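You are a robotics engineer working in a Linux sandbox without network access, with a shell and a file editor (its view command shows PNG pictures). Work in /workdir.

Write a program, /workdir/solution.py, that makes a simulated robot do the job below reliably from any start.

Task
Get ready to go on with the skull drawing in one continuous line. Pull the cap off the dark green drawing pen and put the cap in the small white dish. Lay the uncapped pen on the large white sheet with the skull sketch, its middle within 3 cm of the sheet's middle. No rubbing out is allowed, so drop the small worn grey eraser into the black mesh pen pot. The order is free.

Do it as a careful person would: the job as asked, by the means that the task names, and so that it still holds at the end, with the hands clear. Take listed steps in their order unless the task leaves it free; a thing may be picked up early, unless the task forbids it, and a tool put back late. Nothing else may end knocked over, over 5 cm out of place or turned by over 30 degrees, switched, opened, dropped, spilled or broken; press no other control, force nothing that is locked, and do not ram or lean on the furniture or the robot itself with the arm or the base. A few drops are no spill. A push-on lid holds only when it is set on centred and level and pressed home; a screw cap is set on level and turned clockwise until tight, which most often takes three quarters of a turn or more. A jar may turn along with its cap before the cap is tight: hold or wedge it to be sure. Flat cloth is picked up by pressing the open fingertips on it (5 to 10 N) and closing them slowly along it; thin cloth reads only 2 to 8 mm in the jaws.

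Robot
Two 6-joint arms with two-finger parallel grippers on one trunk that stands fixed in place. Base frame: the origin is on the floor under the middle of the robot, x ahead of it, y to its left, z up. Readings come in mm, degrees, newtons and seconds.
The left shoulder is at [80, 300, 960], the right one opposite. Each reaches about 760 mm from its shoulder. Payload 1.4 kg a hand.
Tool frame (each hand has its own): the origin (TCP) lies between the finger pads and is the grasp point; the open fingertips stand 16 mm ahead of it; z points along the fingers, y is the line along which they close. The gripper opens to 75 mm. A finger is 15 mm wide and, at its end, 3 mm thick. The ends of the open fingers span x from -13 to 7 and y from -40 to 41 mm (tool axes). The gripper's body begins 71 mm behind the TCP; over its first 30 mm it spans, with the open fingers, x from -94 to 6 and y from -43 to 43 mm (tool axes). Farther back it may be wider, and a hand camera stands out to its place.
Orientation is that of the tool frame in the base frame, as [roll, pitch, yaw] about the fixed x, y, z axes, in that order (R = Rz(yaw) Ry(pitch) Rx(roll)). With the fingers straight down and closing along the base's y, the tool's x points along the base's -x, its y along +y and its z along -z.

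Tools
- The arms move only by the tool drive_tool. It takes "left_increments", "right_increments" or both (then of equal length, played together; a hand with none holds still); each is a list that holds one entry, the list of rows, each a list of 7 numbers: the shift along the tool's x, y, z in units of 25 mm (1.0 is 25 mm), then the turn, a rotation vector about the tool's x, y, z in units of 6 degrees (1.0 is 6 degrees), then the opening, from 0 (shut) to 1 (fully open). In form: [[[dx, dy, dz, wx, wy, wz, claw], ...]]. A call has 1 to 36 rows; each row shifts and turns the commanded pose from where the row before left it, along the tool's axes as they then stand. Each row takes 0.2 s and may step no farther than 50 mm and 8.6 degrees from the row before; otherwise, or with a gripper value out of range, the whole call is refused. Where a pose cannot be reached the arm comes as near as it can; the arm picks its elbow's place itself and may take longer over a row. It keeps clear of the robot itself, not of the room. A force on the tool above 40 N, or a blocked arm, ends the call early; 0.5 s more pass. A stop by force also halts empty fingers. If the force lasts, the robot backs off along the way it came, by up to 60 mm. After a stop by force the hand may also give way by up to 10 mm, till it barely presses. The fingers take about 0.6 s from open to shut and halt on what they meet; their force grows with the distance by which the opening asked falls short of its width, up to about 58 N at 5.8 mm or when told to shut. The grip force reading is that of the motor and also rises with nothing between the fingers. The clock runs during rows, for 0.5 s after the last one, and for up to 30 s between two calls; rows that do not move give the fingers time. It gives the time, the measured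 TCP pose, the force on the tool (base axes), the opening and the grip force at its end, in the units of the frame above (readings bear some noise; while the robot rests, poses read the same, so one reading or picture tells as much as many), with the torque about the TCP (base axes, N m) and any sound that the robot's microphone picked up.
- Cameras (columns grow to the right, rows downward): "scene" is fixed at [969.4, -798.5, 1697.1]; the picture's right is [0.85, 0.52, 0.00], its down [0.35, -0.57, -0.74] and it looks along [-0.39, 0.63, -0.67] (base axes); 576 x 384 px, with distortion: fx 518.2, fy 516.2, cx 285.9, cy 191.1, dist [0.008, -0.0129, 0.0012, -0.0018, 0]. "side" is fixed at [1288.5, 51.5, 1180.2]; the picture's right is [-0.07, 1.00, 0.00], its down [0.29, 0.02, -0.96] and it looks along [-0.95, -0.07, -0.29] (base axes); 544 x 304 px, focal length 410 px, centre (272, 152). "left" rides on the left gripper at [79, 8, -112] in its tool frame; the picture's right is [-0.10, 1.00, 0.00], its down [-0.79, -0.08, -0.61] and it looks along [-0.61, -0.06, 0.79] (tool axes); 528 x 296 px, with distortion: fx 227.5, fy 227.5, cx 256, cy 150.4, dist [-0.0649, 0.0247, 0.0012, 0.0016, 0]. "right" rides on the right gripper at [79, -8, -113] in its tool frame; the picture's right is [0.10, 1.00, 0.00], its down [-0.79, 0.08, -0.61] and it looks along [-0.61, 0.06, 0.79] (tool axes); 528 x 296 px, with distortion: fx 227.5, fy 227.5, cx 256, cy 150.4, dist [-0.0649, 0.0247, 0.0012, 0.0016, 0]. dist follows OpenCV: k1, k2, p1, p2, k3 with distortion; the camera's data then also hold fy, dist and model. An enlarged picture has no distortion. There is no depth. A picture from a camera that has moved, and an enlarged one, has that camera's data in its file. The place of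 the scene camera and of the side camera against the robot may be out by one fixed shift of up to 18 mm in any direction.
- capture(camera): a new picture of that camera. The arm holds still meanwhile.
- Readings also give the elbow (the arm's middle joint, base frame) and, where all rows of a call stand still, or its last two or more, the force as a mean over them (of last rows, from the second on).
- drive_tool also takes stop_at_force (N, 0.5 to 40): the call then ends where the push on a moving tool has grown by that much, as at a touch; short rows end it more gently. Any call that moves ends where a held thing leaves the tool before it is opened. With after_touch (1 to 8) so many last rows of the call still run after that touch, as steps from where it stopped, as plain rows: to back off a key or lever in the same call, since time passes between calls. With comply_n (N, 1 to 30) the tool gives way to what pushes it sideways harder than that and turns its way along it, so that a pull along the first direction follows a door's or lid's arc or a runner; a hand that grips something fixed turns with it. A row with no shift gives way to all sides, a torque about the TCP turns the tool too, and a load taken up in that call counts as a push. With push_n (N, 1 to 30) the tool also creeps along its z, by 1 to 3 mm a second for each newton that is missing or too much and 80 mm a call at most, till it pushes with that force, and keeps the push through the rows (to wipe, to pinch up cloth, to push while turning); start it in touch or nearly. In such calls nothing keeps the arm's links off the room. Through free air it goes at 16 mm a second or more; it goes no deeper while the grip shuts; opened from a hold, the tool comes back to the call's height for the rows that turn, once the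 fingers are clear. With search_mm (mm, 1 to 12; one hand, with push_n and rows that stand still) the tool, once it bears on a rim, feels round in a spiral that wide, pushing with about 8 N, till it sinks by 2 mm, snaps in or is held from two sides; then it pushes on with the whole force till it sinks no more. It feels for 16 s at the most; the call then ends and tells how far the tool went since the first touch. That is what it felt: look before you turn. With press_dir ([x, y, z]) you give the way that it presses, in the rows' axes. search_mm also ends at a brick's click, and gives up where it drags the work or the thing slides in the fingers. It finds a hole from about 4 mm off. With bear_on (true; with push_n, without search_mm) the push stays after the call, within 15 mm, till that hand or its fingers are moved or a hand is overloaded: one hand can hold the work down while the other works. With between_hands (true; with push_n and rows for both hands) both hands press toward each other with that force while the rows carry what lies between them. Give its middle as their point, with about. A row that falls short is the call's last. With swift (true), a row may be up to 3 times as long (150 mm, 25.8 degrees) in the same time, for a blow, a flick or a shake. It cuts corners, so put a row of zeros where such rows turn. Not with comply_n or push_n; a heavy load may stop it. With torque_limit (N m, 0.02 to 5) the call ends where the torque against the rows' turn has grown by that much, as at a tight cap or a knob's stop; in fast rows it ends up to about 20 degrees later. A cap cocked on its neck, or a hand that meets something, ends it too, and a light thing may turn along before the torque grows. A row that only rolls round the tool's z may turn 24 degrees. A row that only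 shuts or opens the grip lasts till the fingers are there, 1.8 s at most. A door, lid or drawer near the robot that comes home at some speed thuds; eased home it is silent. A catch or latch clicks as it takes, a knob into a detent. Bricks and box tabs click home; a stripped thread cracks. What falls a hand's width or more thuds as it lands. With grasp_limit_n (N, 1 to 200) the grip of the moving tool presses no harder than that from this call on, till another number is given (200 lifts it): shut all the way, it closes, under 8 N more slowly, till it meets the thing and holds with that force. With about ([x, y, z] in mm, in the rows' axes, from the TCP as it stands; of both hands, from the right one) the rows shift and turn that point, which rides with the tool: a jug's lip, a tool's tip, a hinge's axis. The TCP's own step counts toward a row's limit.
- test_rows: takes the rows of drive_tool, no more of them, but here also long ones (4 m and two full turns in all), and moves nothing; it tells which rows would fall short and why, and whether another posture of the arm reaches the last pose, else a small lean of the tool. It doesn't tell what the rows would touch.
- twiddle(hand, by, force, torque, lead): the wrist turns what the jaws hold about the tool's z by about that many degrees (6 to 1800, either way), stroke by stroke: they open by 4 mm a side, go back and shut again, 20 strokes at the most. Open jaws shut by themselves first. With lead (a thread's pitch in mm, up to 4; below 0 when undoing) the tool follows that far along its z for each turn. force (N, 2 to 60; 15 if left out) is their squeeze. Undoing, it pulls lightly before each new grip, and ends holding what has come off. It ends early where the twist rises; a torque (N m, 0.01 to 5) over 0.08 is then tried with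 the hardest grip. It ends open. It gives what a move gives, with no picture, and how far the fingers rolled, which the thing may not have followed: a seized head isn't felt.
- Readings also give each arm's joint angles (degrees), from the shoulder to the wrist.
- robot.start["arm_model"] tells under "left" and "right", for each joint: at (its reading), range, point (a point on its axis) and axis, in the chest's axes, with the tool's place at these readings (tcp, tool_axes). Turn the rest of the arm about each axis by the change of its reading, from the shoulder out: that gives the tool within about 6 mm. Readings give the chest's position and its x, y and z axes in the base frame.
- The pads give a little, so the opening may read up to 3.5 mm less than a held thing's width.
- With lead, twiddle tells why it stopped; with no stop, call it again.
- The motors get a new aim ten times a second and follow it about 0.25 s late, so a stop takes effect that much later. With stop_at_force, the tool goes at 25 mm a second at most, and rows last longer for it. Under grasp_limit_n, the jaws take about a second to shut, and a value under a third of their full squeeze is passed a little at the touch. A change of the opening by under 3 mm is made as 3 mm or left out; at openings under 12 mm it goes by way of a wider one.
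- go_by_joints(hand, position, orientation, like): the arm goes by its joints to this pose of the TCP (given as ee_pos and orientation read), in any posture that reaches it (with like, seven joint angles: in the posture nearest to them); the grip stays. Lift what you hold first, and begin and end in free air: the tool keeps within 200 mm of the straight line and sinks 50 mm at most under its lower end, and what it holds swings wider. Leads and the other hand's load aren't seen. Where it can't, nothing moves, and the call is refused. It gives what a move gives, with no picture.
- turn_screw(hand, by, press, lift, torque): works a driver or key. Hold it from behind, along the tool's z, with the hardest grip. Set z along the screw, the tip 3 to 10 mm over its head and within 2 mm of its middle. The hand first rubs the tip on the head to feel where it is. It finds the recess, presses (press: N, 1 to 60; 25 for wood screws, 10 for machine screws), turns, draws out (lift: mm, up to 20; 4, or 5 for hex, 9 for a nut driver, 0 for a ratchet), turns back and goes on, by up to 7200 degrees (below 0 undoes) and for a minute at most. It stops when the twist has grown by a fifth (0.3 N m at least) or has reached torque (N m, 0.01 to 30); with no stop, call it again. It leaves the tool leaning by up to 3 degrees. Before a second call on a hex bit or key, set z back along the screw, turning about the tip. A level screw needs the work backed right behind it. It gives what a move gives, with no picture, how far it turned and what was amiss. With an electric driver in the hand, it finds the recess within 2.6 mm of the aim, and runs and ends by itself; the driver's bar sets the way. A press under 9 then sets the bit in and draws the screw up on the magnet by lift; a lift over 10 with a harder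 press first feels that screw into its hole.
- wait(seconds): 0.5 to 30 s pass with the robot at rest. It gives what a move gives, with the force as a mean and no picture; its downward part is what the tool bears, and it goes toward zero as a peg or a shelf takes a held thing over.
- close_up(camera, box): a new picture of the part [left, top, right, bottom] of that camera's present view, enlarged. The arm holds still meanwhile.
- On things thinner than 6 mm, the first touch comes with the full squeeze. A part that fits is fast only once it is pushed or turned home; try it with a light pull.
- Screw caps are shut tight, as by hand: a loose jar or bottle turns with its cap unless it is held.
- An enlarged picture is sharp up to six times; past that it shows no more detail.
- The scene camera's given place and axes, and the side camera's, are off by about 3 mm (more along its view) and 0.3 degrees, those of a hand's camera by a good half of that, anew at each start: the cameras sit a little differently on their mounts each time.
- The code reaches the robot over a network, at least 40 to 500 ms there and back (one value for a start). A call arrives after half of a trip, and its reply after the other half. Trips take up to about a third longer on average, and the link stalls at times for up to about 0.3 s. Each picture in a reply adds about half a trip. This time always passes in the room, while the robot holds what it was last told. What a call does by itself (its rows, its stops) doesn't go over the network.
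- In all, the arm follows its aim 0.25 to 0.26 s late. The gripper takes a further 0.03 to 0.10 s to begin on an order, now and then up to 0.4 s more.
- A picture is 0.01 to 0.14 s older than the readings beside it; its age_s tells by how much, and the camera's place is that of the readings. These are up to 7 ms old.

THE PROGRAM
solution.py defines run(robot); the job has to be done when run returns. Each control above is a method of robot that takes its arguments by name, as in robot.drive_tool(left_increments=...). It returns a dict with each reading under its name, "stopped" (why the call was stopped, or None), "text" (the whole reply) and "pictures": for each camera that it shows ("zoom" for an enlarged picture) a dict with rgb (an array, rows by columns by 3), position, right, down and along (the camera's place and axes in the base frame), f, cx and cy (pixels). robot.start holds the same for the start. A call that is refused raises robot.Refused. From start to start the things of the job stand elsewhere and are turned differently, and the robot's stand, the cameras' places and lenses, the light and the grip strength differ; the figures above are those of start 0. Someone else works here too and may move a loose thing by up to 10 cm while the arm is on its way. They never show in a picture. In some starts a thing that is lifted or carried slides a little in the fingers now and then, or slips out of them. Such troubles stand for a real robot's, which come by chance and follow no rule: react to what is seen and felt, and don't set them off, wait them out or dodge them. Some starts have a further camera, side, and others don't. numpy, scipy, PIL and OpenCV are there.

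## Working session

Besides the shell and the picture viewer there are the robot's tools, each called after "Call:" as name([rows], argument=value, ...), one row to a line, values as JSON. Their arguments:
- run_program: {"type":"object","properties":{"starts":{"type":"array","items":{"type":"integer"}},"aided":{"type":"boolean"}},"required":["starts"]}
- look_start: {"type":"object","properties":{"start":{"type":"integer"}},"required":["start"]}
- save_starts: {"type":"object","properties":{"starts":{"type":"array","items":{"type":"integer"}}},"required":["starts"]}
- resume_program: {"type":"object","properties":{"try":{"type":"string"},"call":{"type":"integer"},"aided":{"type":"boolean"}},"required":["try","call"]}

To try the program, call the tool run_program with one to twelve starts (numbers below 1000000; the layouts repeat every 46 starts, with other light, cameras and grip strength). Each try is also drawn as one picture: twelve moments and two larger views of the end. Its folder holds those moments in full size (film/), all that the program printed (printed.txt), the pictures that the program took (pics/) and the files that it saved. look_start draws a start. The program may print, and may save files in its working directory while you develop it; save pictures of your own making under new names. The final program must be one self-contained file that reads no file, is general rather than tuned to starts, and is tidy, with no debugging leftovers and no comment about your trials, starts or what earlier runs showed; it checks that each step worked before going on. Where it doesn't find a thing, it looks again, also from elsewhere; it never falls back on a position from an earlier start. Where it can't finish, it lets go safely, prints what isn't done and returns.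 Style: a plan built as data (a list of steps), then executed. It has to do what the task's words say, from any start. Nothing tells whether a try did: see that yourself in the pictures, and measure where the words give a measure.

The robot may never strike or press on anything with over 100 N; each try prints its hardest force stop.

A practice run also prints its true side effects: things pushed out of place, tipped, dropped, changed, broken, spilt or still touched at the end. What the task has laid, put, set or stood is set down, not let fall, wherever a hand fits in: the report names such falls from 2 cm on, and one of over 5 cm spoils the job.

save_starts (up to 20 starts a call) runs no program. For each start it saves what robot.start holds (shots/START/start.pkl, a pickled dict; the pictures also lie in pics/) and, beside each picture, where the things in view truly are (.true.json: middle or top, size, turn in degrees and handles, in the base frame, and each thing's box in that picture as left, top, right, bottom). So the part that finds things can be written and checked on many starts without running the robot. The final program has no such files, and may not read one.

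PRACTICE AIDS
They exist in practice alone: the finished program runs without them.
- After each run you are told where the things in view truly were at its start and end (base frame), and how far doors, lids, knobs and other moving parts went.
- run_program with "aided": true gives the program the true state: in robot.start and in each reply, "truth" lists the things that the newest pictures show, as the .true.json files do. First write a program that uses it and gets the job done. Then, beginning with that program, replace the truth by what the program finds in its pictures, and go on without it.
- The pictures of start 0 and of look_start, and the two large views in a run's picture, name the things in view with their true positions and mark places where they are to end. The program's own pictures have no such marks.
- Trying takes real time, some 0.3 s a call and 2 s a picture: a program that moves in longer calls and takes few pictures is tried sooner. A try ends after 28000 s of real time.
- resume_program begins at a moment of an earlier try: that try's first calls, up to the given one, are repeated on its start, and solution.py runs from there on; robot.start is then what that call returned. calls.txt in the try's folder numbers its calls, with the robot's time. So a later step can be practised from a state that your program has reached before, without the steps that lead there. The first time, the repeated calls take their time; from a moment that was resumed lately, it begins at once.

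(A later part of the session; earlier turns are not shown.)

Call:
run_program(starts=[154,200,246,149,195,141,143,138,110,111,105,107], aided=true)

```text
start 154: the program ran to its end; ended at 250 s after 174 calls; force stops 0; side effects: none; picture: runs/025_start154/film.png
truly, at the start (base frame, mm): drawing pen middle [411.0, 12.0, 756.0], turned 133.0 degrees; mixing dish middle [247.0, 253.0, 765.0], turned -150.0 degrees; drawing sheet middle [639.0, 209.0, 750.0], its own corners [[390.0, 250.0, 750.0], [679.0, -42.0, 758.0], [890.0, 169.0, 754.0], [593.0, 465.0, 754.0]], 100% lying open; worn eraser middle [553.0, -134.0, 754.0], turned -45.0 degrees; pen pot middle [527.0, -53.0, 799.0], turned 54.0 degrees; blank sheet middle [441.0, 527.0, 750.0], its own corners [[262.0, 500.0, 750.0], [407.0, 349.0, 753.0], [620.0, 555.0, 757.0], [475.0, 706.0, 750.0]], 100% lying open; brown wrapping paper middle [297.0, 514.0, 752.0], its own corners [[133.0, 507.0, 750.0], [330.0, 389.0, 752.0], [475.0, 516.0, 753.0], [217.0, 689.0, 756.0]], 100% lying open; buff packing paper middle [318.0, 542.0, 752.0], its own corners [[117.0, 575.0, 756.0], [341.0, 357.0, 760.0], [509.0, 515.0, 761.0], [286.0, 745.0, 756.0]], 100% lying open; pen cap middle [367.0, -27.0, 756.0], turned 133.0 degrees; white pastel pencil middle [640.0, 547.0, 754.0], turned -52.0 degrees; model skull middle [782.0, 496.0, 826.0], turned -5.0 degrees
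truly, at the end (base frame, mm): drawing pen middle [640.0, 201.0, 756.0], turned -120.0 degrees; mixing dish middle [247.0, 253.0, 765.0], turned -150.0 degrees; drawing sheet middle [644.0, 214.0, 750.0], its own corners [[395.0, 258.0, 750.0], [680.0, -38.0, 758.0], [894.0, 170.0, 754.0], [601.0, 470.0, 754.0]], 100% lying open; worn eraser middle [524.0, -18.0, 758.0], turned -15.0 degrees; pen pot middle [528.0, -22.0, 799.0], turned 59.0 degrees; brown wrapping paper middle [297.0, 514.0, 752.0], its own corners [[133.0, 507.0, 750.0], [330.0, 389.0, 752.0], [475.0, 516.0, 753.0], [217.0, 689.0, 756.0]], 100% lying open; buff packing paper middle [318.0, 542.0, 752.0], its own corners [[117.0, 575.0, 756.0], [341.0, 357.0, 760.0], [509.0, 515.0, 761.0], [286.0, 745.0, 756.0]], 100% lying open; blank sheet middle [441.0, 527.0, 750.0], its own corners [[262.0, 500.0, 750.0], [407.0, 349.0, 753.0], [620.0, 555.0, 757.0], [475.0, 706.0, 750.0]], 100% lying open; pen cap middle [247.0, 252.0, 763.0], turned 179.0 degrees; white pastel pencil middle [640.0, 547.0, 754.0], turned -52.0 degrees; turntable plate middle [594.0, 764.0, 788.0], turned to -0.0 degrees (shut 0.0, open 360.0)
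truly, parts that move: turntable plate turns from 0 (shut) to 360 (open) degrees: -0 at the start, -0 to -0 on the way, -0 at the end
!! call 26 take the jaws read 0 mm, which is not the eraser
!! call 45 take the jaws read 0 mm, which is not the eraser
The job is done.
calls 174 pics 68 cpu 22

start 200: the program ran to its end; ended at 249 s after 173 calls; force stops 0; side effects: none; picture: runs/025_start200/film.png
truly, at the start (base frame, mm): drawing pen middle [411.0, 12.0, 756.0], turned 133.0 degrees; mixing dish middle [247.0, 253.0, 765.0], turned -150.0 degrees; drawing sheet middle [639.0, 209.0, 750.0], its own corners [[390.0, 250.0, 750.0], [679.0, -42.0, 758.0], [890.0, 169.0, 754.0], [593.0, 465.0, 754.0]], 100% lying open; worn eraser middle [553.0, -134.0, 754.0], turned -45.0 degrees; pen pot middle [527.0, -53.0, 799.0], turned 54.0 degrees; blank sheet middle [441.0, 527.0, 750.0], its own corners [[262.0, 500.0, 750.0], [407.0, 349.0, 753.0], [620.0, 555.0, 757.0], [475.0, 706.0, 750.0]], 100% lying open; brown wrapping paper middle [297.0, 514.0, 752.0], its own corners [[133.0, 507.0, 750.0], [330.0, 389.0, 752.0], [475.0, 516.0, 753.0], [217.0, 689.0, 756.0]], 100% lying open; buff packing paper middle [318.0, 542.0, 752.0], its own corners [[117.0, 575.0, 756.0], [341.0, 357.0, 760.0], [509.0, 515.0, 761.0], [286.0, 745.0, 756.0]], 100% lying open; pen cap middle [367.0, -27.0, 756.0], turned 133.0 degrees; white pastel pencil middle [640.0, 547.0, 754.0], turned -52.0 degrees; model skull middle [782.0, 496.0, 826.0], turned -5.0 degrees
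truly, at the end (base frame, mm): drawing pen middle [639.0, 204.0, 756.0], turned -131.0 degrees; mixing dish middle [247.0, 253.0, 765.0], turned -150.0 degrees; drawing sheet middle [633.0, 205.0, 750.0], its own corners [[383.0, 242.0, 750.0], [677.0, -45.0, 758.0], [884.0, 169.0, 754.0], [582.0, 461.0, 754.0]], 100% lying open; worn eraser middle [520.0, -46.0, 758.0], turned -47.0 degrees; pen pot middle [527.0, -53.0, 799.0], turned 54.0 degrees; brown wrapping paper middle [297.0, 514.0, 752.0], its own corners [[133.0, 507.0, 750.0], [330.0, 389.0, 752.0], [475.0, 516.0, 753.0], [217.0, 689.0, 756.0]], 100% lying open; buff packing paper middle [318.0, 542.0, 752.0], its own corners [[117.0, 575.0, 756.0], [341.0, 357.0, 760.0], [509.0, 515.0, 761.0], [286.0, 745.0, 756.0]], 100% lying open; blank sheet middle [441.0, 527.0, 750.0], its own corners [[262.0, 500.0, 750.0], [407.0, 349.0, 753.0], [620.0, 555.0, 757.0], [475.0, 706.0, 750.0]], 100% lying open; pen cap middle [250.0, 251.0, 763.0], turned -180.0 degrees; white pastel pencil middle [640.0, 547.0, 754.0], turned -52.0 degrees; turntable plate middle [594.0, 764.0, 788.0], turned to -0.0 degrees (shut 0.0, open 360.0)
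truly, parts that move: turntable plate turns from 0 (shut) to 360 (open) degrees: -0 at the start, -0 to -0 on the way, -0 at the end
!! call 81 pull_apart it slipped out of the fingers
The job is done.
calls 173 pics 65 cpu 21

start 246: the program ran to its end; ended at 228 s after 192 calls; force stops 0; side effects: none; picture: runs/025_start246/film.png
truly, at the start (base frame, mm): drawing pen middle [411.0, 12.0, 756.0], turned 133.0 degrees; mixing dish middle [247.0, 253.0, 765.0], turned -150.0 degrees; drawing sheet middle [639.0, 209.0, 750.0], its own corners [[390.0, 250.0, 750.0], [679.0, -42.0, 758.0], [890.0, 169.0, 754.0], [593.0, 465.0, 754.0]], 100% lying open; worn eraser middle [553.0, -134.0, 754.0], turned -45.0 degrees; pen pot middle [527.0, -53.0, 799.0], turned 54.0 degrees; blank sheet middle [441.0, 527.0, 750.0], its own corners [[262.0, 500.0, 750.0], [407.0, 349.0, 753.0], [620.0, 555.0, 757.0], [475.0, 706.0, 750.0]], 100% lying open; brown wrapping paper middle [297.0, 514.0, 752.0], its own corners [[133.0, 507.0, 750.0], [330.0, 389.0, 752.0], [475.0, 516.0, 753.0], [217.0, 689.0, 756.0]], 100% lying open; buff packing paper middle [318.0, 542.0, 752.0], its own corners [[117.0, 575.0, 756.0], [341.0, 357.0, 760.0], [509.0, 515.0, 761.0], [286.0, 745.0, 756.0]], 100% lying open; pen cap middle [367.0, -27.0, 756.0], turned 133.0 degrees; white pastel pencil middle [640.0, 547.0, 754.0], turned -52.0 degrees; model skull middle [782.0, 496.0, 826.0], turned -5.0 degrees
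truly, at the end (base frame, mm): drawing pen middle [628.0, 212.0, 756.0], turned -130.0 degrees; mixing dish middle [248.0, 254.0, 765.0], turned -150.0 degrees; drawing sheet middle [641.0, 213.0, 750.0], its own corners [[393.0, 255.0, 750.0], [680.0, -39.0, 758.0], [892.0, 171.0, 754.0], [597.0, 469.0, 754.0]], 100% lying open; worn eraser middle [524.0, -21.0, 758.0], turned -17.0 degrees; pen pot middle [526.0, -18.0, 799.0], turned 60.0 degrees; brown wrapping paper middle [297.0, 514.0, 752.0], its own corners [[133.0, 507.0, 750.0], [330.0, 389.0, 752.0], [475.0, 516.0, 753.0], [217.0, 689.0, 756.0]], 100% lying open; buff packing paper middle [318.0, 542.0, 752.0], its own corners [[117.0, 575.0, 756.0], [341.0, 357.0, 760.0], [509.0, 515.0, 761.0], [286.0, 745.0, 756.0]], 100% lying open; blank sheet middle [441.0, 527.0, 750.0], its own corners [[262.0, 500.0, 750.0], [407.0, 349.0, 753.0], [620.0, 555.0, 757.0], [475.0, 706.0, 750.0]], 100% lying open; pen cap middle [249.0, 259.0, 763.0], turned -179.0 degrees; white pastel pencil middle [640.0, 547.0, 754.0], turned -52.0 degrees; turntable plate middle [594.0, 764.0, 788.0], turned to -0.0 degrees (shut 0.0, open 360.0)
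truly, parts that move: turntable plate turns from 0 (shut) to 360 (open) degrees: -0 at the start, -0 to -0 on the way, -0 at the end
!! call 27 take the jaws read 0 mm, which is not the eraser
!! call 45 take the jaws read 0 mm, which is not the eraser
!! call 63 take the jaws read 0 mm, which is not the eraser
The job is done.
calls 192 pics 74 cpu 24

start 149: the program ran to its end; ended at 132 s after 123 calls; force stops 0; side effects: none; picture: runs/025_start149/film.png
truly, at the start (base frame, mm): drawing pen middle [447.0, 48.0, 756.0], turned 133.0 degrees; mixing dish middle [278.0, 162.0, 765.0], turned 134.0 degrees; drawing sheet middle [674.0, 245.0, 750.0], its own corners [[425.0, 285.0, 750.0], [714.0, -7.0, 758.0], [925.0, 204.0, 754.0], [628.0, 501.0, 754.0]], 100% lying open; worn eraser middle [585.0, -35.0, 754.0], turned -9.0 degrees; pen pot middle [609.0, -152.0, 799.0], turned -96.0 degrees; brown wrapping paper middle [333.0, 550.0, 752.0], its own corners [[169.0, 543.0, 750.0], [365.0, 424.0, 752.0], [510.0, 551.0, 753.0], [252.0, 724.0, 756.0]], 100% lying open; blank sheet middle [477.0, 563.0, 750.0], its own corners [[297.0, 535.0, 750.0], [443.0, 384.0, 753.0], [656.0, 591.0, 757.0], [510.0, 741.0, 750.0]], 100% lying open; buff packing paper middle [354.0, 578.0, 752.0], its own corners [[152.0, 611.0, 756.0], [377.0, 392.0, 760.0], [545.0, 550.0, 761.0], [321.0, 780.0, 756.0]], 100% lying open; pen cap middle [402.0, 9.0, 756.0], turned 133.0 degrees; white pastel pencil middle [675.0, 582.0, 754.0], turned -52.0 degrees
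truly, at the end (base frame, mm): drawing pen middle [678.0, 248.0, 756.0], turned -100.0 degrees; mixing dish middle [306.0, 233.0, 765.0], turned 133.0 degrees; drawing sheet middle [674.0, 241.0, 750.0], its own corners [[424.0, 280.0, 750.0], [716.0, -10.0, 758.0], [925.0, 203.0, 754.0], [626.0, 497.0, 754.0]], 100% lying open; worn eraser middle [626.0, -167.0, 758.0], turned -69.0 degrees; pen pot middle [608.0, -153.0, 799.0], turned -96.0 degrees; brown wrapping paper middle [333.0, 550.0, 752.0], its own corners [[169.0, 543.0, 750.0], [365.0, 424.0, 752.0], [510.0, 551.0, 753.0], [252.0, 724.0, 756.0]], 100% lying open; buff packing paper middle [354.0, 578.0, 752.0], its own corners [[152.0, 611.0, 756.0], [377.0, 392.0, 760.0], [545.0, 550.0, 761.0], [321.0, 780.0, 756.0]], 100% lying open; blank sheet middle [477.0, 563.0, 750.0], its own corners [[297.0, 535.0, 750.0], [443.0, 384.0, 753.0], [656.0, 591.0, 757.0], [510.0, 741.0, 750.0]], 100% lying open; pen cap middle [311.0, 235.0, 763.0], turned 179.0 degrees; white pastel pencil middle [675.0, 582.0, 754.0], turned -52.0 degrees
The job is done.
calls 123 pics 52 cpu 14

start 195: the program ran to its end; ended at 132 s after 119 calls; force stops 0; side effects: none; picture: runs/025_start195/film.png
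truly, at the start (base frame, mm): drawing pen middle [447.0, 48.0, 756.0], turned 133.0 degrees; mixing dish middle [278.0, 162.0, 765.0], turned 134.0 degrees; drawing sheet middle [674.0, 245.0, 750.0], its own corners [[425.0, 285.0, 750.0], [714.0, -7.0, 758.0], [925.0, 204.0, 754.0], [628.0, 501.0, 754.0]], 100% lying open; worn eraser middle [585.0, -35.0, 754.0], turned -9.0 degrees; pen pot middle [609.0, -152.0, 799.0], turned -96.0 degrees; brown wrapping paper middle [333.0, 550.0, 752.0], its own corners [[169.0, 543.0, 750.0], [365.0, 424.0, 752.0], [510.0, 551.0, 753.0], [252.0, 724.0, 756.0]], 100% lying open; blank sheet middle [477.0, 563.0, 750.0], its own corners [[297.0, 535.0, 750.0], [443.0, 384.0, 753.0], [656.0, 591.0, 757.0], [510.0, 741.0, 750.0]], 100% lying open; buff packing paper middle [354.0, 578.0, 752.0], its own corners [[152.0, 611.0, 756.0], [377.0, 392.0, 760.0], [545.0, 550.0, 761.0], [321.0, 780.0, 756.0]], 100% lying open; pen cap middle [402.0, 9.0, 756.0], turned 133.0 degrees; white pastel pencil middle [675.0, 582.0, 754.0], turned -52.0 degrees
truly, at the end (base frame, mm): drawing pen middle [668.0, 245.0, 756.0], turned -102.0 degrees; mixing dish middle [278.0, 162.0, 765.0], turned 134.0 degrees; drawing sheet middle [672.0, 240.0, 750.0], its own corners [[423.0, 278.0, 750.0], [715.0, -11.0, 758.0], [924.0, 202.0, 754.0], [624.0, 495.0, 754.0]], 100% lying open; worn eraser middle [603.0, -160.0, 763.0], turned 40.0 degrees; pen pot middle [603.0, -155.0, 799.0], turned -93.0 degrees; brown wrapping paper middle [333.0, 550.0, 752.0], its own corners [[169.0, 543.0, 750.0], [365.0, 424.0, 752.0], [510.0, 551.0, 753.0], [252.0, 724.0, 756.0]], 100% lying open; buff packing paper middle [354.0, 578.0, 752.0], its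 own corners [[152.0, 611.0, 756.0], [377.0, 392.0, 760.0], [545.0, 550.0, 761.0], [321.0, 780.0, 756.0]], 100% lying open; blank sheet middle [477.0, 563.0, 750.0], its own corners [[297.0, 535.0, 750.0], [443.0, 384.0, 753.0], [656.0, 591.0, 757.0], [510.0, 741.0, 750.0]], 100% lying open; pen cap middle [280.0, 167.0, 763.0], turned -170.0 degrees; white pastel pencil middle [675.0, 582.0, 754.0], turned -52.0 degrees
The job is done.
calls 119 pics 50 cpu 15

start 141: the program ran to its end; ended at 130 s after 118 calls; force stops 0; side effects: none; picture: runs/025_start141/film.png
truly, at the start (base frame, mm): drawing pen middle [376.0, 48.0, 756.0], turned 133.0 degrees; mixing dish middle [249.0, 139.0, 765.0], turned -82.0 degrees; drawing sheet middle [603.0, 245.0, 750.0], its own corners [[354.0, 285.0, 750.0], [643.0, -7.0, 758.0], [854.0, 204.0, 754.0], [557.0, 501.0, 754.0]], 100% lying open; worn eraser middle [545.0, -215.0, 754.0], turned -117.0 degrees; pen pot middle [510.0, -78.0, 799.0], turned -175.0 degrees; blank sheet middle [406.0, 563.0, 750.0], its own corners [[226.0, 535.0, 750.0], [372.0, 384.0, 753.0], [585.0, 591.0, 757.0], [440.0, 741.0, 750.0]], 100% lying open; brown wrapping paper middle [262.0, 550.0, 752.0], its own corners [[98.0, 543.0, 750.0], [294.0, 424.0, 752.0], [439.0, 551.0, 753.0], [181.0, 724.0, 756.0]], 100% lying open; pen cap middle [332.0, 9.0, 756.0], turned 133.0 degrees; buff packing paper middle [283.0, 578.0, 752.0], its own corners [[81.0, 611.0, 756.0], [306.0, 392.0, 760.0], [474.0, 550.0, 761.0], [251.0, 780.0, 756.0]], 100% lying open; white pastel pencil middle [605.0, 582.0, 754.0], turned -52.0 degrees; ink bottle cap middle [809.0, 341.0, 803.0], turned -25.0 degrees; ink bottle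 middle [809.0, 341.0, 778.0], turned -25.0 degrees; model skull middle [747.0, 531.0, 826.0], turned -5.0 degrees
truly, at the end (base frame, mm): drawing pen middle [598.0, 245.0, 756.0], turned -148.0 degrees; mixing dish middle [249.0, 139.0, 765.0], turned -82.0 degrees; drawing sheet middle [604.0, 244.0, 750.0], its own corners [[355.0, 284.0, 750.0], [645.0, -7.0, 758.0], [855.0, 204.0, 754.0], [558.0, 500.0, 754.0]], 100% lying open; worn eraser middle [509.0, -75.0, 758.0], turned -89.0 degrees; pen pot middle [510.0, -78.0, 799.0], turned -175.0 degrees; brown wrapping paper middle [262.0, 550.0, 752.0], its own corners [[98.0, 543.0, 750.0], [294.0, 424.0, 752.0], [439.0, 551.0, 753.0], [181.0, 724.0, 756.0]], 100% lying open; buff packing paper middle [283.0, 578.0, 752.0], its own corners [[81.0, 611.0, 756.0], [306.0, 392.0, 760.0], [474.0, 550.0, 761.0], [251.0, 780.0, 756.0]], 100% lying open; blank sheet middle [406.0, 563.0, 750.0], its own corners [[226.0, 535.0, 750.0], [372.0, 384.0, 753.0], [585.0, 591.0, 757.0], [440.0, 741.0, 750.0]], 100% lying open; white pastel pencil middle [605.0, 582.0, 754.0], turned -52.0 degrees; pen cap middle [254.0, 141.0, 763.0], turned 180.0 degrees; turntable plate middle [559.0, 799.0, 788.0], turned to -0.0 degrees (shut 0.0, open 360.0); model turntable middle [559.0, 799.0, 765.0], turned -45.0 degrees
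truly, parts that move: turntable plate turns from 0 (shut) to 360 (open) degrees: -0 at the start, -0 to -0 on the way, -0 at the end
The job is done.
calls 118 pics 50 cpu 15

start 143: the program ran to its end; ended at 164 s after 151 calls; force stops 0; side effects: none; picture: runs/025_start143/film.png
truly, at the start (base frame, mm): drawing pen middle [411.0, 12.0, 756.0], turned 133.0 degrees; mixing dish middle [327.0, 144.0, 765.0], turned -149.0 degrees; drawing sheet middle [639.0, 209.0, 750.0], its own corners [[390.0, 250.0, 750.0], [679.0, -42.0, 758.0], [890.0, 169.0, 754.0], [593.0, 465.0, 754.0]], 100% lying open; worn eraser middle [474.0, -40.0, 754.0], turned 167.0 degrees; pen pot middle [657.0, -170.0, 799.0], turned -3.0 degrees; blank sheet middle [441.0, 527.0, 750.0], its own corners [[262.0, 500.0, 750.0], [407.0, 349.0, 753.0], [620.0, 555.0, 757.0], [475.0, 706.0, 750.0]], 100% lying open; brown wrapping paper middle [297.0, 514.0, 752.0], its own corners [[133.0, 507.0, 750.0], [330.0, 389.0, 752.0], [475.0, 516.0, 753.0], [217.0, 689.0, 756.0]], 100% lying open; buff packing paper middle [318.0, 542.0, 752.0], its own corners [[117.0, 575.0, 756.0], [341.0, 357.0, 760.0], [509.0, 515.0, 761.0], [286.0, 745.0, 756.0]], 100% lying open; pen cap middle [367.0, -27.0, 756.0], turned 133.0 degrees; white pastel pencil middle [640.0, 547.0, 754.0], turned -52.0 degrees; model skull middle [782.0, 496.0, 826.0], turned -5.0 degrees
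truly, at the end (base frame, mm): drawing pen middle [639.0, 206.0, 756.0], turned -132.0 degrees; mixing dish middle [327.0, 145.0, 765.0], turned -150.0 degrees; drawing sheet middle [640.0, 211.0, 750.0], its own corners [[391.0, 251.0, 750.0], [680.0, -41.0, 758.0], [891.0, 170.0, 754.0], [594.0, 466.0, 754.0]], 100% lying open; worn eraser middle [676.0, -171.0, 763.0], turned -176.0 degrees; pen pot middle [657.0, -170.0, 799.0], turned -3.0 degrees; brown wrapping paper middle [297.0, 514.0, 752.0], its own corners [[133.0, 507.0, 750.0], [330.0, 389.0, 752.0], [475.0, 516.0, 753.0], [217.0, 689.0, 756.0]], 100% lying open; buff packing paper middle [318.0, 542.0, 752.0], its own corners [[117.0, 575.0, 756.0], [341.0, 357.0, 760.0], [509.0, 515.0, 761.0], [286.0, 745.0, 756.0]], 100% lying open; blank sheet middle [441.0, 527.0, 750.0], its own corners [[262.0, 500.0, 750.0], [407.0, 349.0, 753.0], [620.0, 555.0, 757.0], [475.0, 706.0, 750.0]], 100% lying open; pen cap middle [324.0, 150.0, 763.0], turned 179.0 degrees; white pastel pencil middle [640.0, 547.0, 754.0], turned -52.0 degrees; turntable plate middle [594.0, 764.0, 788.0], turned to -0.0 degrees (shut 0.0, open 360.0)
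truly, parts that move: turntable plate turns from 0 (shut) to 360 (open) degrees: -0 at the start, -0 to -0 on the way, -0 at the end
!! call 71 take the capped pen doesn't stay put
The job is done.
calls 151 pics 71 cpu 23

start 138: the program ran to its end; ended at 137 s after 115 calls; force stops 0; side effects: none; picture: runs/025_start138/film.png
truly, at the start (base frame, mm): drawing pen middle [411.0, 12.0, 756.0], turned 133.0 degrees; mixing dish middle [247.0, 267.0, 765.0], turned -172.0 degrees; drawing sheet middle [639.0, 209.0, 750.0], its own corners [[390.0, 250.0, 750.0], [679.0, -42.0, 758.0], [890.0, 169.0, 754.0], [593.0, 465.0, 754.0]], 100% lying open; worn eraser middle [601.0, -166.0, 754.0], turned -173.0 degrees; pen pot middle [707.0, -190.0, 799.0], turned -112.0 degrees; blank sheet middle [441.0, 527.0, 750.0], its own corners [[262.0, 500.0, 750.0], [407.0, 349.0, 753.0], [620.0, 555.0, 757.0], [475.0, 706.0, 750.0]], 100% lying open; brown wrapping paper middle [297.0, 514.0, 752.0], its own corners [[133.0, 507.0, 750.0], [330.0, 389.0, 752.0], [475.0, 516.0, 753.0], [217.0, 689.0, 756.0]], 100% lying open; buff packing paper middle [318.0, 542.0, 752.0], its own corners [[117.0, 575.0, 756.0], [341.0, 357.0, 760.0], [509.0, 515.0, 761.0], [286.0, 745.0, 756.0]], 100% lying open; pen cap middle [367.0, -27.0, 756.0], turned 133.0 degrees; white pastel pencil middle [640.0, 547.0, 754.0], turned -52.0 degrees; model skull middle [782.0, 496.0, 826.0], turned -5.0 degrees
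truly, at the end (base frame, mm): drawing pen middle [636.0, 216.0, 756.0], turned -138.0 degrees; mixing dish middle [247.0, 266.0, 765.0], turned -173.0 degrees; drawing sheet middle [641.0, 212.0, 750.0], its own corners [[392.0, 251.0, 750.0], [682.0, -39.0, 758.0], [892.0, 172.0, 754.0], [594.0, 468.0, 754.0]], 100% lying open; worn eraser middle [711.0, -196.0, 758.0], turned 146.0 degrees; pen pot middle [707.0, -189.0, 799.0], turned -112.0 degrees; brown wrapping paper middle [297.0, 514.0, 752.0], its own corners [[133.0, 507.0, 750.0], [330.0, 389.0, 752.0], [475.0, 516.0, 753.0], [217.0, 689.0, 756.0]], 100% lying open; buff packing paper middle [318.0, 542.0, 752.0], its own corners [[117.0, 575.0, 756.0], [341.0, 357.0, 760.0], [509.0, 515.0, 761.0], [286.0, 745.0, 756.0]], 100% lying open; blank sheet middle [441.0, 527.0, 750.0], its own corners [[262.0, 500.0, 750.0], [407.0, 349.0, 753.0], [620.0, 555.0, 757.0], [475.0, 706.0, 750.0]], 100% lying open; pen cap middle [253.0, 266.0, 763.0], turned 178.0 degrees; white pastel pencil middle [640.0, 547.0, 754.0], turned -52.0 degrees; turntable plate middle [594.0, 764.0, 788.0], turned to -0.0 degrees (shut 0.0, open 360.0); model turntable middle [594.0, 764.0, 765.0], turned -45.0 degrees
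truly, parts that move: turntable plate turns from 0 (shut) to 360 (open) degrees: -0 at the start, -0 to -0 on the way, -0 at the end
The job is done.
calls 115 pics 51 cpu 15

start 110: the program ran to its end; ended at 163 s after 121 calls; force stops 0; side effects: none; picture: runs/025_start110/film.png
truly, at the start (base frame, mm): drawing pen middle [411.0, 12.0, 756.0], turned 133.0 degrees; mixing dish middle [280.0, 243.0, 765.0], turned -37.0 degrees; drawing sheet middle [639.0, 209.0, 750.0], its own corners [[390.0, 250.0, 750.0], [679.0, -42.0, 758.0], [890.0, 169.0, 754.0], [593.0, 465.0, 754.0]], 100% lying open; worn eraser middle [503.0, 2.0, 754.0], turned 115.0 degrees; pen pot middle [672.0, -188.0, 799.0], turned -1.0 degrees; blank sheet middle [441.0, 527.0, 750.0], its own corners [[262.0, 500.0, 750.0], [407.0, 349.0, 753.0], [620.0, 555.0, 757.0], [475.0, 706.0, 750.0]], 100% lying open; brown wrapping paper middle [297.0, 514.0, 752.0], its own corners [[133.0, 507.0, 750.0], [330.0, 389.0, 752.0], [475.0, 516.0, 753.0], [217.0, 689.0, 756.0]], 100% lying open; buff packing paper middle [318.0, 542.0, 752.0], its own corners [[117.0, 575.0, 756.0], [341.0, 357.0, 760.0], [509.0, 515.0, 761.0], [286.0, 745.0, 756.0]], 100% lying open; pen cap middle [367.0, -27.0, 756.0], turned 133.0 degrees; white pastel pencil middle [640.0, 547.0, 754.0], turned -52.0 degrees; model skull middle [782.0, 496.0, 826.0], turned -5.0 degrees
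truly, at the end (base frame, mm): drawing pen middle [632.0, 206.0, 756.0], turned -137.0 degrees; mixing dish middle [280.0, 243.0, 765.0], turned -37.0 degrees; drawing sheet middle [642.0, 213.0, 750.0], its own corners [[393.0, 255.0, 750.0], [681.0, -39.0, 758.0], [893.0, 171.0, 754.0], [597.0, 469.0, 754.0]], 100% lying open; worn eraser middle [668.0, -207.0, 763.0], turned 132.0 degrees; pen pot middle [672.0, -188.0, 799.0], turned -1.0 degrees; brown wrapping paper middle [297.0, 514.0, 752.0], its own corners [[133.0, 507.0, 750.0], [330.0, 389.0, 752.0], [475.0, 516.0, 753.0], [217.0, 689.0, 756.0]], 100% lying open; buff packing paper middle [318.0, 542.0, 752.0], its own corners [[117.0, 575.0, 756.0], [341.0, 357.0, 760.0], [509.0, 515.0, 761.0], [286.0, 745.0, 756.0]], 100% lying open; blank sheet middle [441.0, 527.0, 750.0], its own corners [[262.0, 500.0, 750.0], [407.0, 349.0, 753.0], [620.0, 555.0, 757.0], [475.0, 706.0, 750.0]], 100% lying open; pen cap middle [284.0, 248.0, 763.0], turned -180.0 degrees; white pastel pencil middle [640.0, 547.0, 754.0], turned -52.0 degrees; turntable plate middle [594.0, 764.0, 788.0], turned to -0.0 degrees (shut 0.0, open 360.0); model turntable middle [594.0, 764.0, 765.0], turned -45.0 degrees
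truly, parts that move: turntable plate turns from 0 (shut) to 360 (open) degrees: -0 at the start, -0 to -0 on the way, -0 at the end
The job is done.
calls 121 pics 50 cpu 14

start 111: the program ran to its end; ended at 162 s after 129 calls; force stops 0; side effects: none; picture: runs/025_start111/film.png
truly, at the start (base frame, mm): drawing pen middle [447.0, 48.0, 756.0], turned 133.0 degrees; mixing dish middle [258.0, 175.0, 765.0], turned -60.0 degrees; drawing sheet middle [674.0, 245.0, 750.0], its own corners [[425.0, 285.0, 750.0], [714.0, -7.0, 758.0], [925.0, 204.0, 754.0], [628.0, 501.0, 754.0]], 100% lying open; worn eraser middle [558.0, -25.0, 754.0], turned 98.0 degrees; pen pot middle [716.0, -182.0, 799.0], turned 163.0 degrees; brown wrapping paper middle [333.0, 550.0, 752.0], its own corners [[169.0, 543.0, 750.0], [365.0, 424.0, 752.0], [510.0, 551.0, 753.0], [252.0, 724.0, 756.0]], 100% lying open; blank sheet middle [477.0, 563.0, 750.0], its own corners [[297.0, 535.0, 750.0], [443.0, 384.0, 753.0], [656.0, 591.0, 757.0], [510.0, 741.0, 750.0]], 100% lying open; buff packing paper middle [354.0, 578.0, 752.0], its own corners [[152.0, 611.0, 756.0], [377.0, 392.0, 760.0], [545.0, 550.0, 761.0], [321.0, 780.0, 756.0]], 100% lying open; pen cap middle [402.0, 9.0, 756.0], turned 133.0 degrees; white pastel pencil middle [675.0, 582.0, 754.0], turned -52.0 degrees
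truly, at the end (base frame, mm): drawing pen middle [670.0, 244.0, 756.0], turned -109.0 degrees; mixing dish middle [258.0, 175.0, 765.0], turned -61.0 degrees; drawing sheet middle [676.0, 247.0, 750.0], its own corners [[427.0, 289.0, 750.0], [714.0, -4.0, 758.0], [927.0, 205.0, 754.0], [631.0, 503.0, 754.0]], 100% lying open; worn eraser middle [715.0, -190.0, 758.0], turned 141.0 degrees; pen pot middle [715.0, -183.0, 799.0], turned 163.0 degrees; brown wrapping paper middle [333.0, 550.0, 752.0], its own corners [[169.0, 543.0, 750.0], [365.0, 424.0, 752.0], [510.0, 551.0, 753.0], [252.0, 724.0, 756.0]], 100% lying open; buff packing paper middle [354.0, 578.0, 752.0], its own corners [[152.0, 611.0, 756.0], [377.0, 392.0, 760.0], [545.0, 550.0, 761.0], [321.0, 780.0, 756.0]], 100% lying open; blank sheet middle [477.0, 563.0, 750.0], its own corners [[297.0, 535.0, 750.0], [443.0, 384.0, 753.0], [656.0, 591.0, 757.0], [510.0, 741.0, 750.0]], 100% lying open; pen cap middle [264.0, 174.0, 763.0], turned -180.0 degrees; white pastel pencil middle [675.0, 582.0, 754.0], turned -52.0 degrees
!! call 20 take the eraser is no longer where it was
The job is done.
calls 129 pics 57 cpu 17

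start 105: the program ran to its end; ended at 135 s after 125 calls; force stops 0; side effects: none; picture: runs/025_start105/film.png
truly, at the start (base frame, mm): drawing pen middle [411.0, 12.0, 756.0], turned 133.0 degrees; mixing dish middle [278.0, 77.0, 765.0], turned 91.0 degrees; drawing sheet middle [639.0, 209.0, 750.0], its own corners [[390.0, 250.0, 750.0], [679.0, -42.0, 758.0], [890.0, 169.0, 754.0], [593.0, 465.0, 754.0]], 100% lying open; worn eraser middle [509.0, -256.0, 754.0], turned 175.0 degrees; pen pot middle [640.0, -121.0, 799.0], turned 2.0 degrees; blank sheet middle [441.0, 527.0, 750.0], its own corners [[262.0, 500.0, 750.0], [407.0, 349.0, 753.0], [620.0, 555.0, 757.0], [475.0, 706.0, 750.0]], 100% lying open; brown wrapping paper middle [297.0, 514.0, 752.0], its own corners [[133.0, 507.0, 750.0], [330.0, 389.0, 752.0], [475.0, 516.0, 753.0], [217.0, 689.0, 756.0]], 100% lying open; buff packing paper middle [318.0, 542.0, 752.0], its own corners [[117.0, 575.0, 756.0], [341.0, 357.0, 760.0], [509.0, 515.0, 761.0], [286.0, 745.0, 756.0]], 100% lying open; pen cap middle [367.0, -27.0, 756.0], turned 133.0 degrees; white pastel pencil middle [640.0, 547.0, 754.0], turned -52.0 degrees; model skull middle [782.0, 496.0, 826.0], turned -5.0 degrees
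truly, at the end (base frame, mm): drawing pen middle [624.0, 220.0, 756.0], turned -127.0 degrees; mixing dish middle [278.0, 78.0, 765.0], turned 91.0 degrees; drawing sheet middle [638.0, 214.0, 750.0], its own corners [[389.0, 253.0, 750.0], [679.0, -38.0, 758.0], [890.0, 174.0, 754.0], [591.0, 469.0, 754.0]], 100% lying open; worn eraser middle [656.0, -139.0, 763.0], turned 153.0 degrees; pen pot middle [640.0, -121.0, 799.0], turned 2.0 degrees; brown wrapping paper middle [297.0, 514.0, 752.0], its own corners [[133.0, 507.0, 750.0], [330.0, 389.0, 752.0], [475.0, 516.0, 753.0], [217.0, 689.0, 756.0]], 100% lying open; buff packing paper middle [318.0, 542.0, 752.0], its own corners [[117.0, 575.0, 756.0], [341.0, 357.0, 760.0], [509.0, 515.0, 761.0], [286.0, 745.0, 756.0]], 100% lying open; blank sheet middle [441.0, 527.0, 750.0], its own corners [[262.0, 500.0, 750.0], [407.0, 349.0, 753.0], [620.0, 555.0, 757.0], [475.0, 706.0, 750.0]], 100% lying open; white pastel pencil middle [640.0, 547.0, 754.0], turned -52.0 degrees; turntable plate middle [594.0, 764.0, 788.0], turned to -0.0 degrees (shut 0.0, open 360.0); model turntable middle [594.0, 764.0, 765.0], turned -45.0 degrees
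truly, parts that move: turntable plate turns from 0 (shut) to 360 (open) degrees: -0 at the start, -0 to -0 on the way, -0 at the end
The job is done.
calls 125 pics 54 cpu 17

start 107: the program ran to its end; ended at 155 s after 117 calls; force stops 0; side effects: none; picture: runs/025_start107/film.png
truly, at the start (base frame, mm): drawing pen middle [447.0, -23.0, 756.0], turned 133.0 degrees; mixing dish middle [305.0, 225.0, 765.0], turned -116.0 degrees; drawing sheet middle [674.0, 174.0, 750.0], its own corners [[425.0, 215.0, 750.0], [714.0, -77.0, 758.0], [925.0, 133.0, 754.0], [628.0, 430.0, 754.0]], 100% lying open; worn eraser middle [601.0, -312.0, 754.0], turned 122.0 degrees; pen pot middle [554.0, -148.0, 799.0], turned 129.0 degrees; brown wrapping paper middle [333.0, 479.0, 752.0], its own corners [[169.0, 472.0, 750.0], [365.0, 353.0, 752.0], [510.0, 480.0, 753.0], [252.0, 654.0, 756.0]], 100% lying open; blank sheet middle [477.0, 492.0, 750.0], its own corners [[297.0, 464.0, 750.0], [443.0, 313.0, 753.0], [656.0, 520.0, 757.0], [510.0, 671.0, 750.0]], 100% lying open; buff packing paper middle [354.0, 507.0, 752.0], its own corners [[152.0, 540.0, 756.0], [377.0, 322.0, 760.0], [545.0, 480.0, 761.0], [321.0, 709.0, 756.0]], 100% lying open; pen cap middle [402.0, -62.0, 756.0], turned 133.0 degrees; white pastel pencil middle [675.0, 512.0, 754.0], turned -52.0 degrees
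truly, at the end (base frame, mm): drawing pen middle [662.0, 177.0, 756.0], turned -112.0 degrees; mixing dish middle [305.0, 225.0, 765.0], turned -116.0 degrees; drawing sheet middle [674.0, 170.0, 750.0], its own corners [[424.0, 208.0, 750.0], [716.0, -81.0, 758.0], [925.0, 132.0, 754.0], [625.0, 426.0, 754.0]], 100% lying open; worn eraser middle [553.0, -151.0, 758.0], turned 145.0 degrees; pen pot middle [554.0, -148.0, 799.0], turned 129.0 degrees; brown wrapping paper middle [333.0, 479.0, 752.0], its own corners [[169.0, 472.0, 750.0], [365.0, 353.0, 752.0], [510.0, 480.0, 753.0], [252.0, 654.0, 756.0]], 100% lying open; buff packing paper middle [354.0, 507.0, 752.0], its own corners [[152.0, 540.0, 756.0], [377.0, 322.0, 760.0], [545.0, 480.0, 761.0], [321.0, 709.0, 756.0]], 100% lying open; blank sheet middle [477.0, 492.0, 750.0], its own corners [[297.0, 464.0, 750.0], [443.0, 313.0, 753.0], [656.0, 520.0, 757.0], [510.0, 671.0, 750.0]], 100% lying open; pen cap middle [305.0, 228.0, 763.0], turned 178.0 degrees; white pastel pencil middle [675.0, 512.0, 754.0], turned -52.0 degrees; turntable plate middle [629.0, 728.0, 788.0], turned to -0.0 degrees (shut 0.0, open 360.0)
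truly, parts that move: turntable plate turns from 0 (shut) to 360 (open) degrees: -0 at the start, -0 to -0 on the way, -0 at the end
The job is done.
calls 117 pics 50 cpu 15
```

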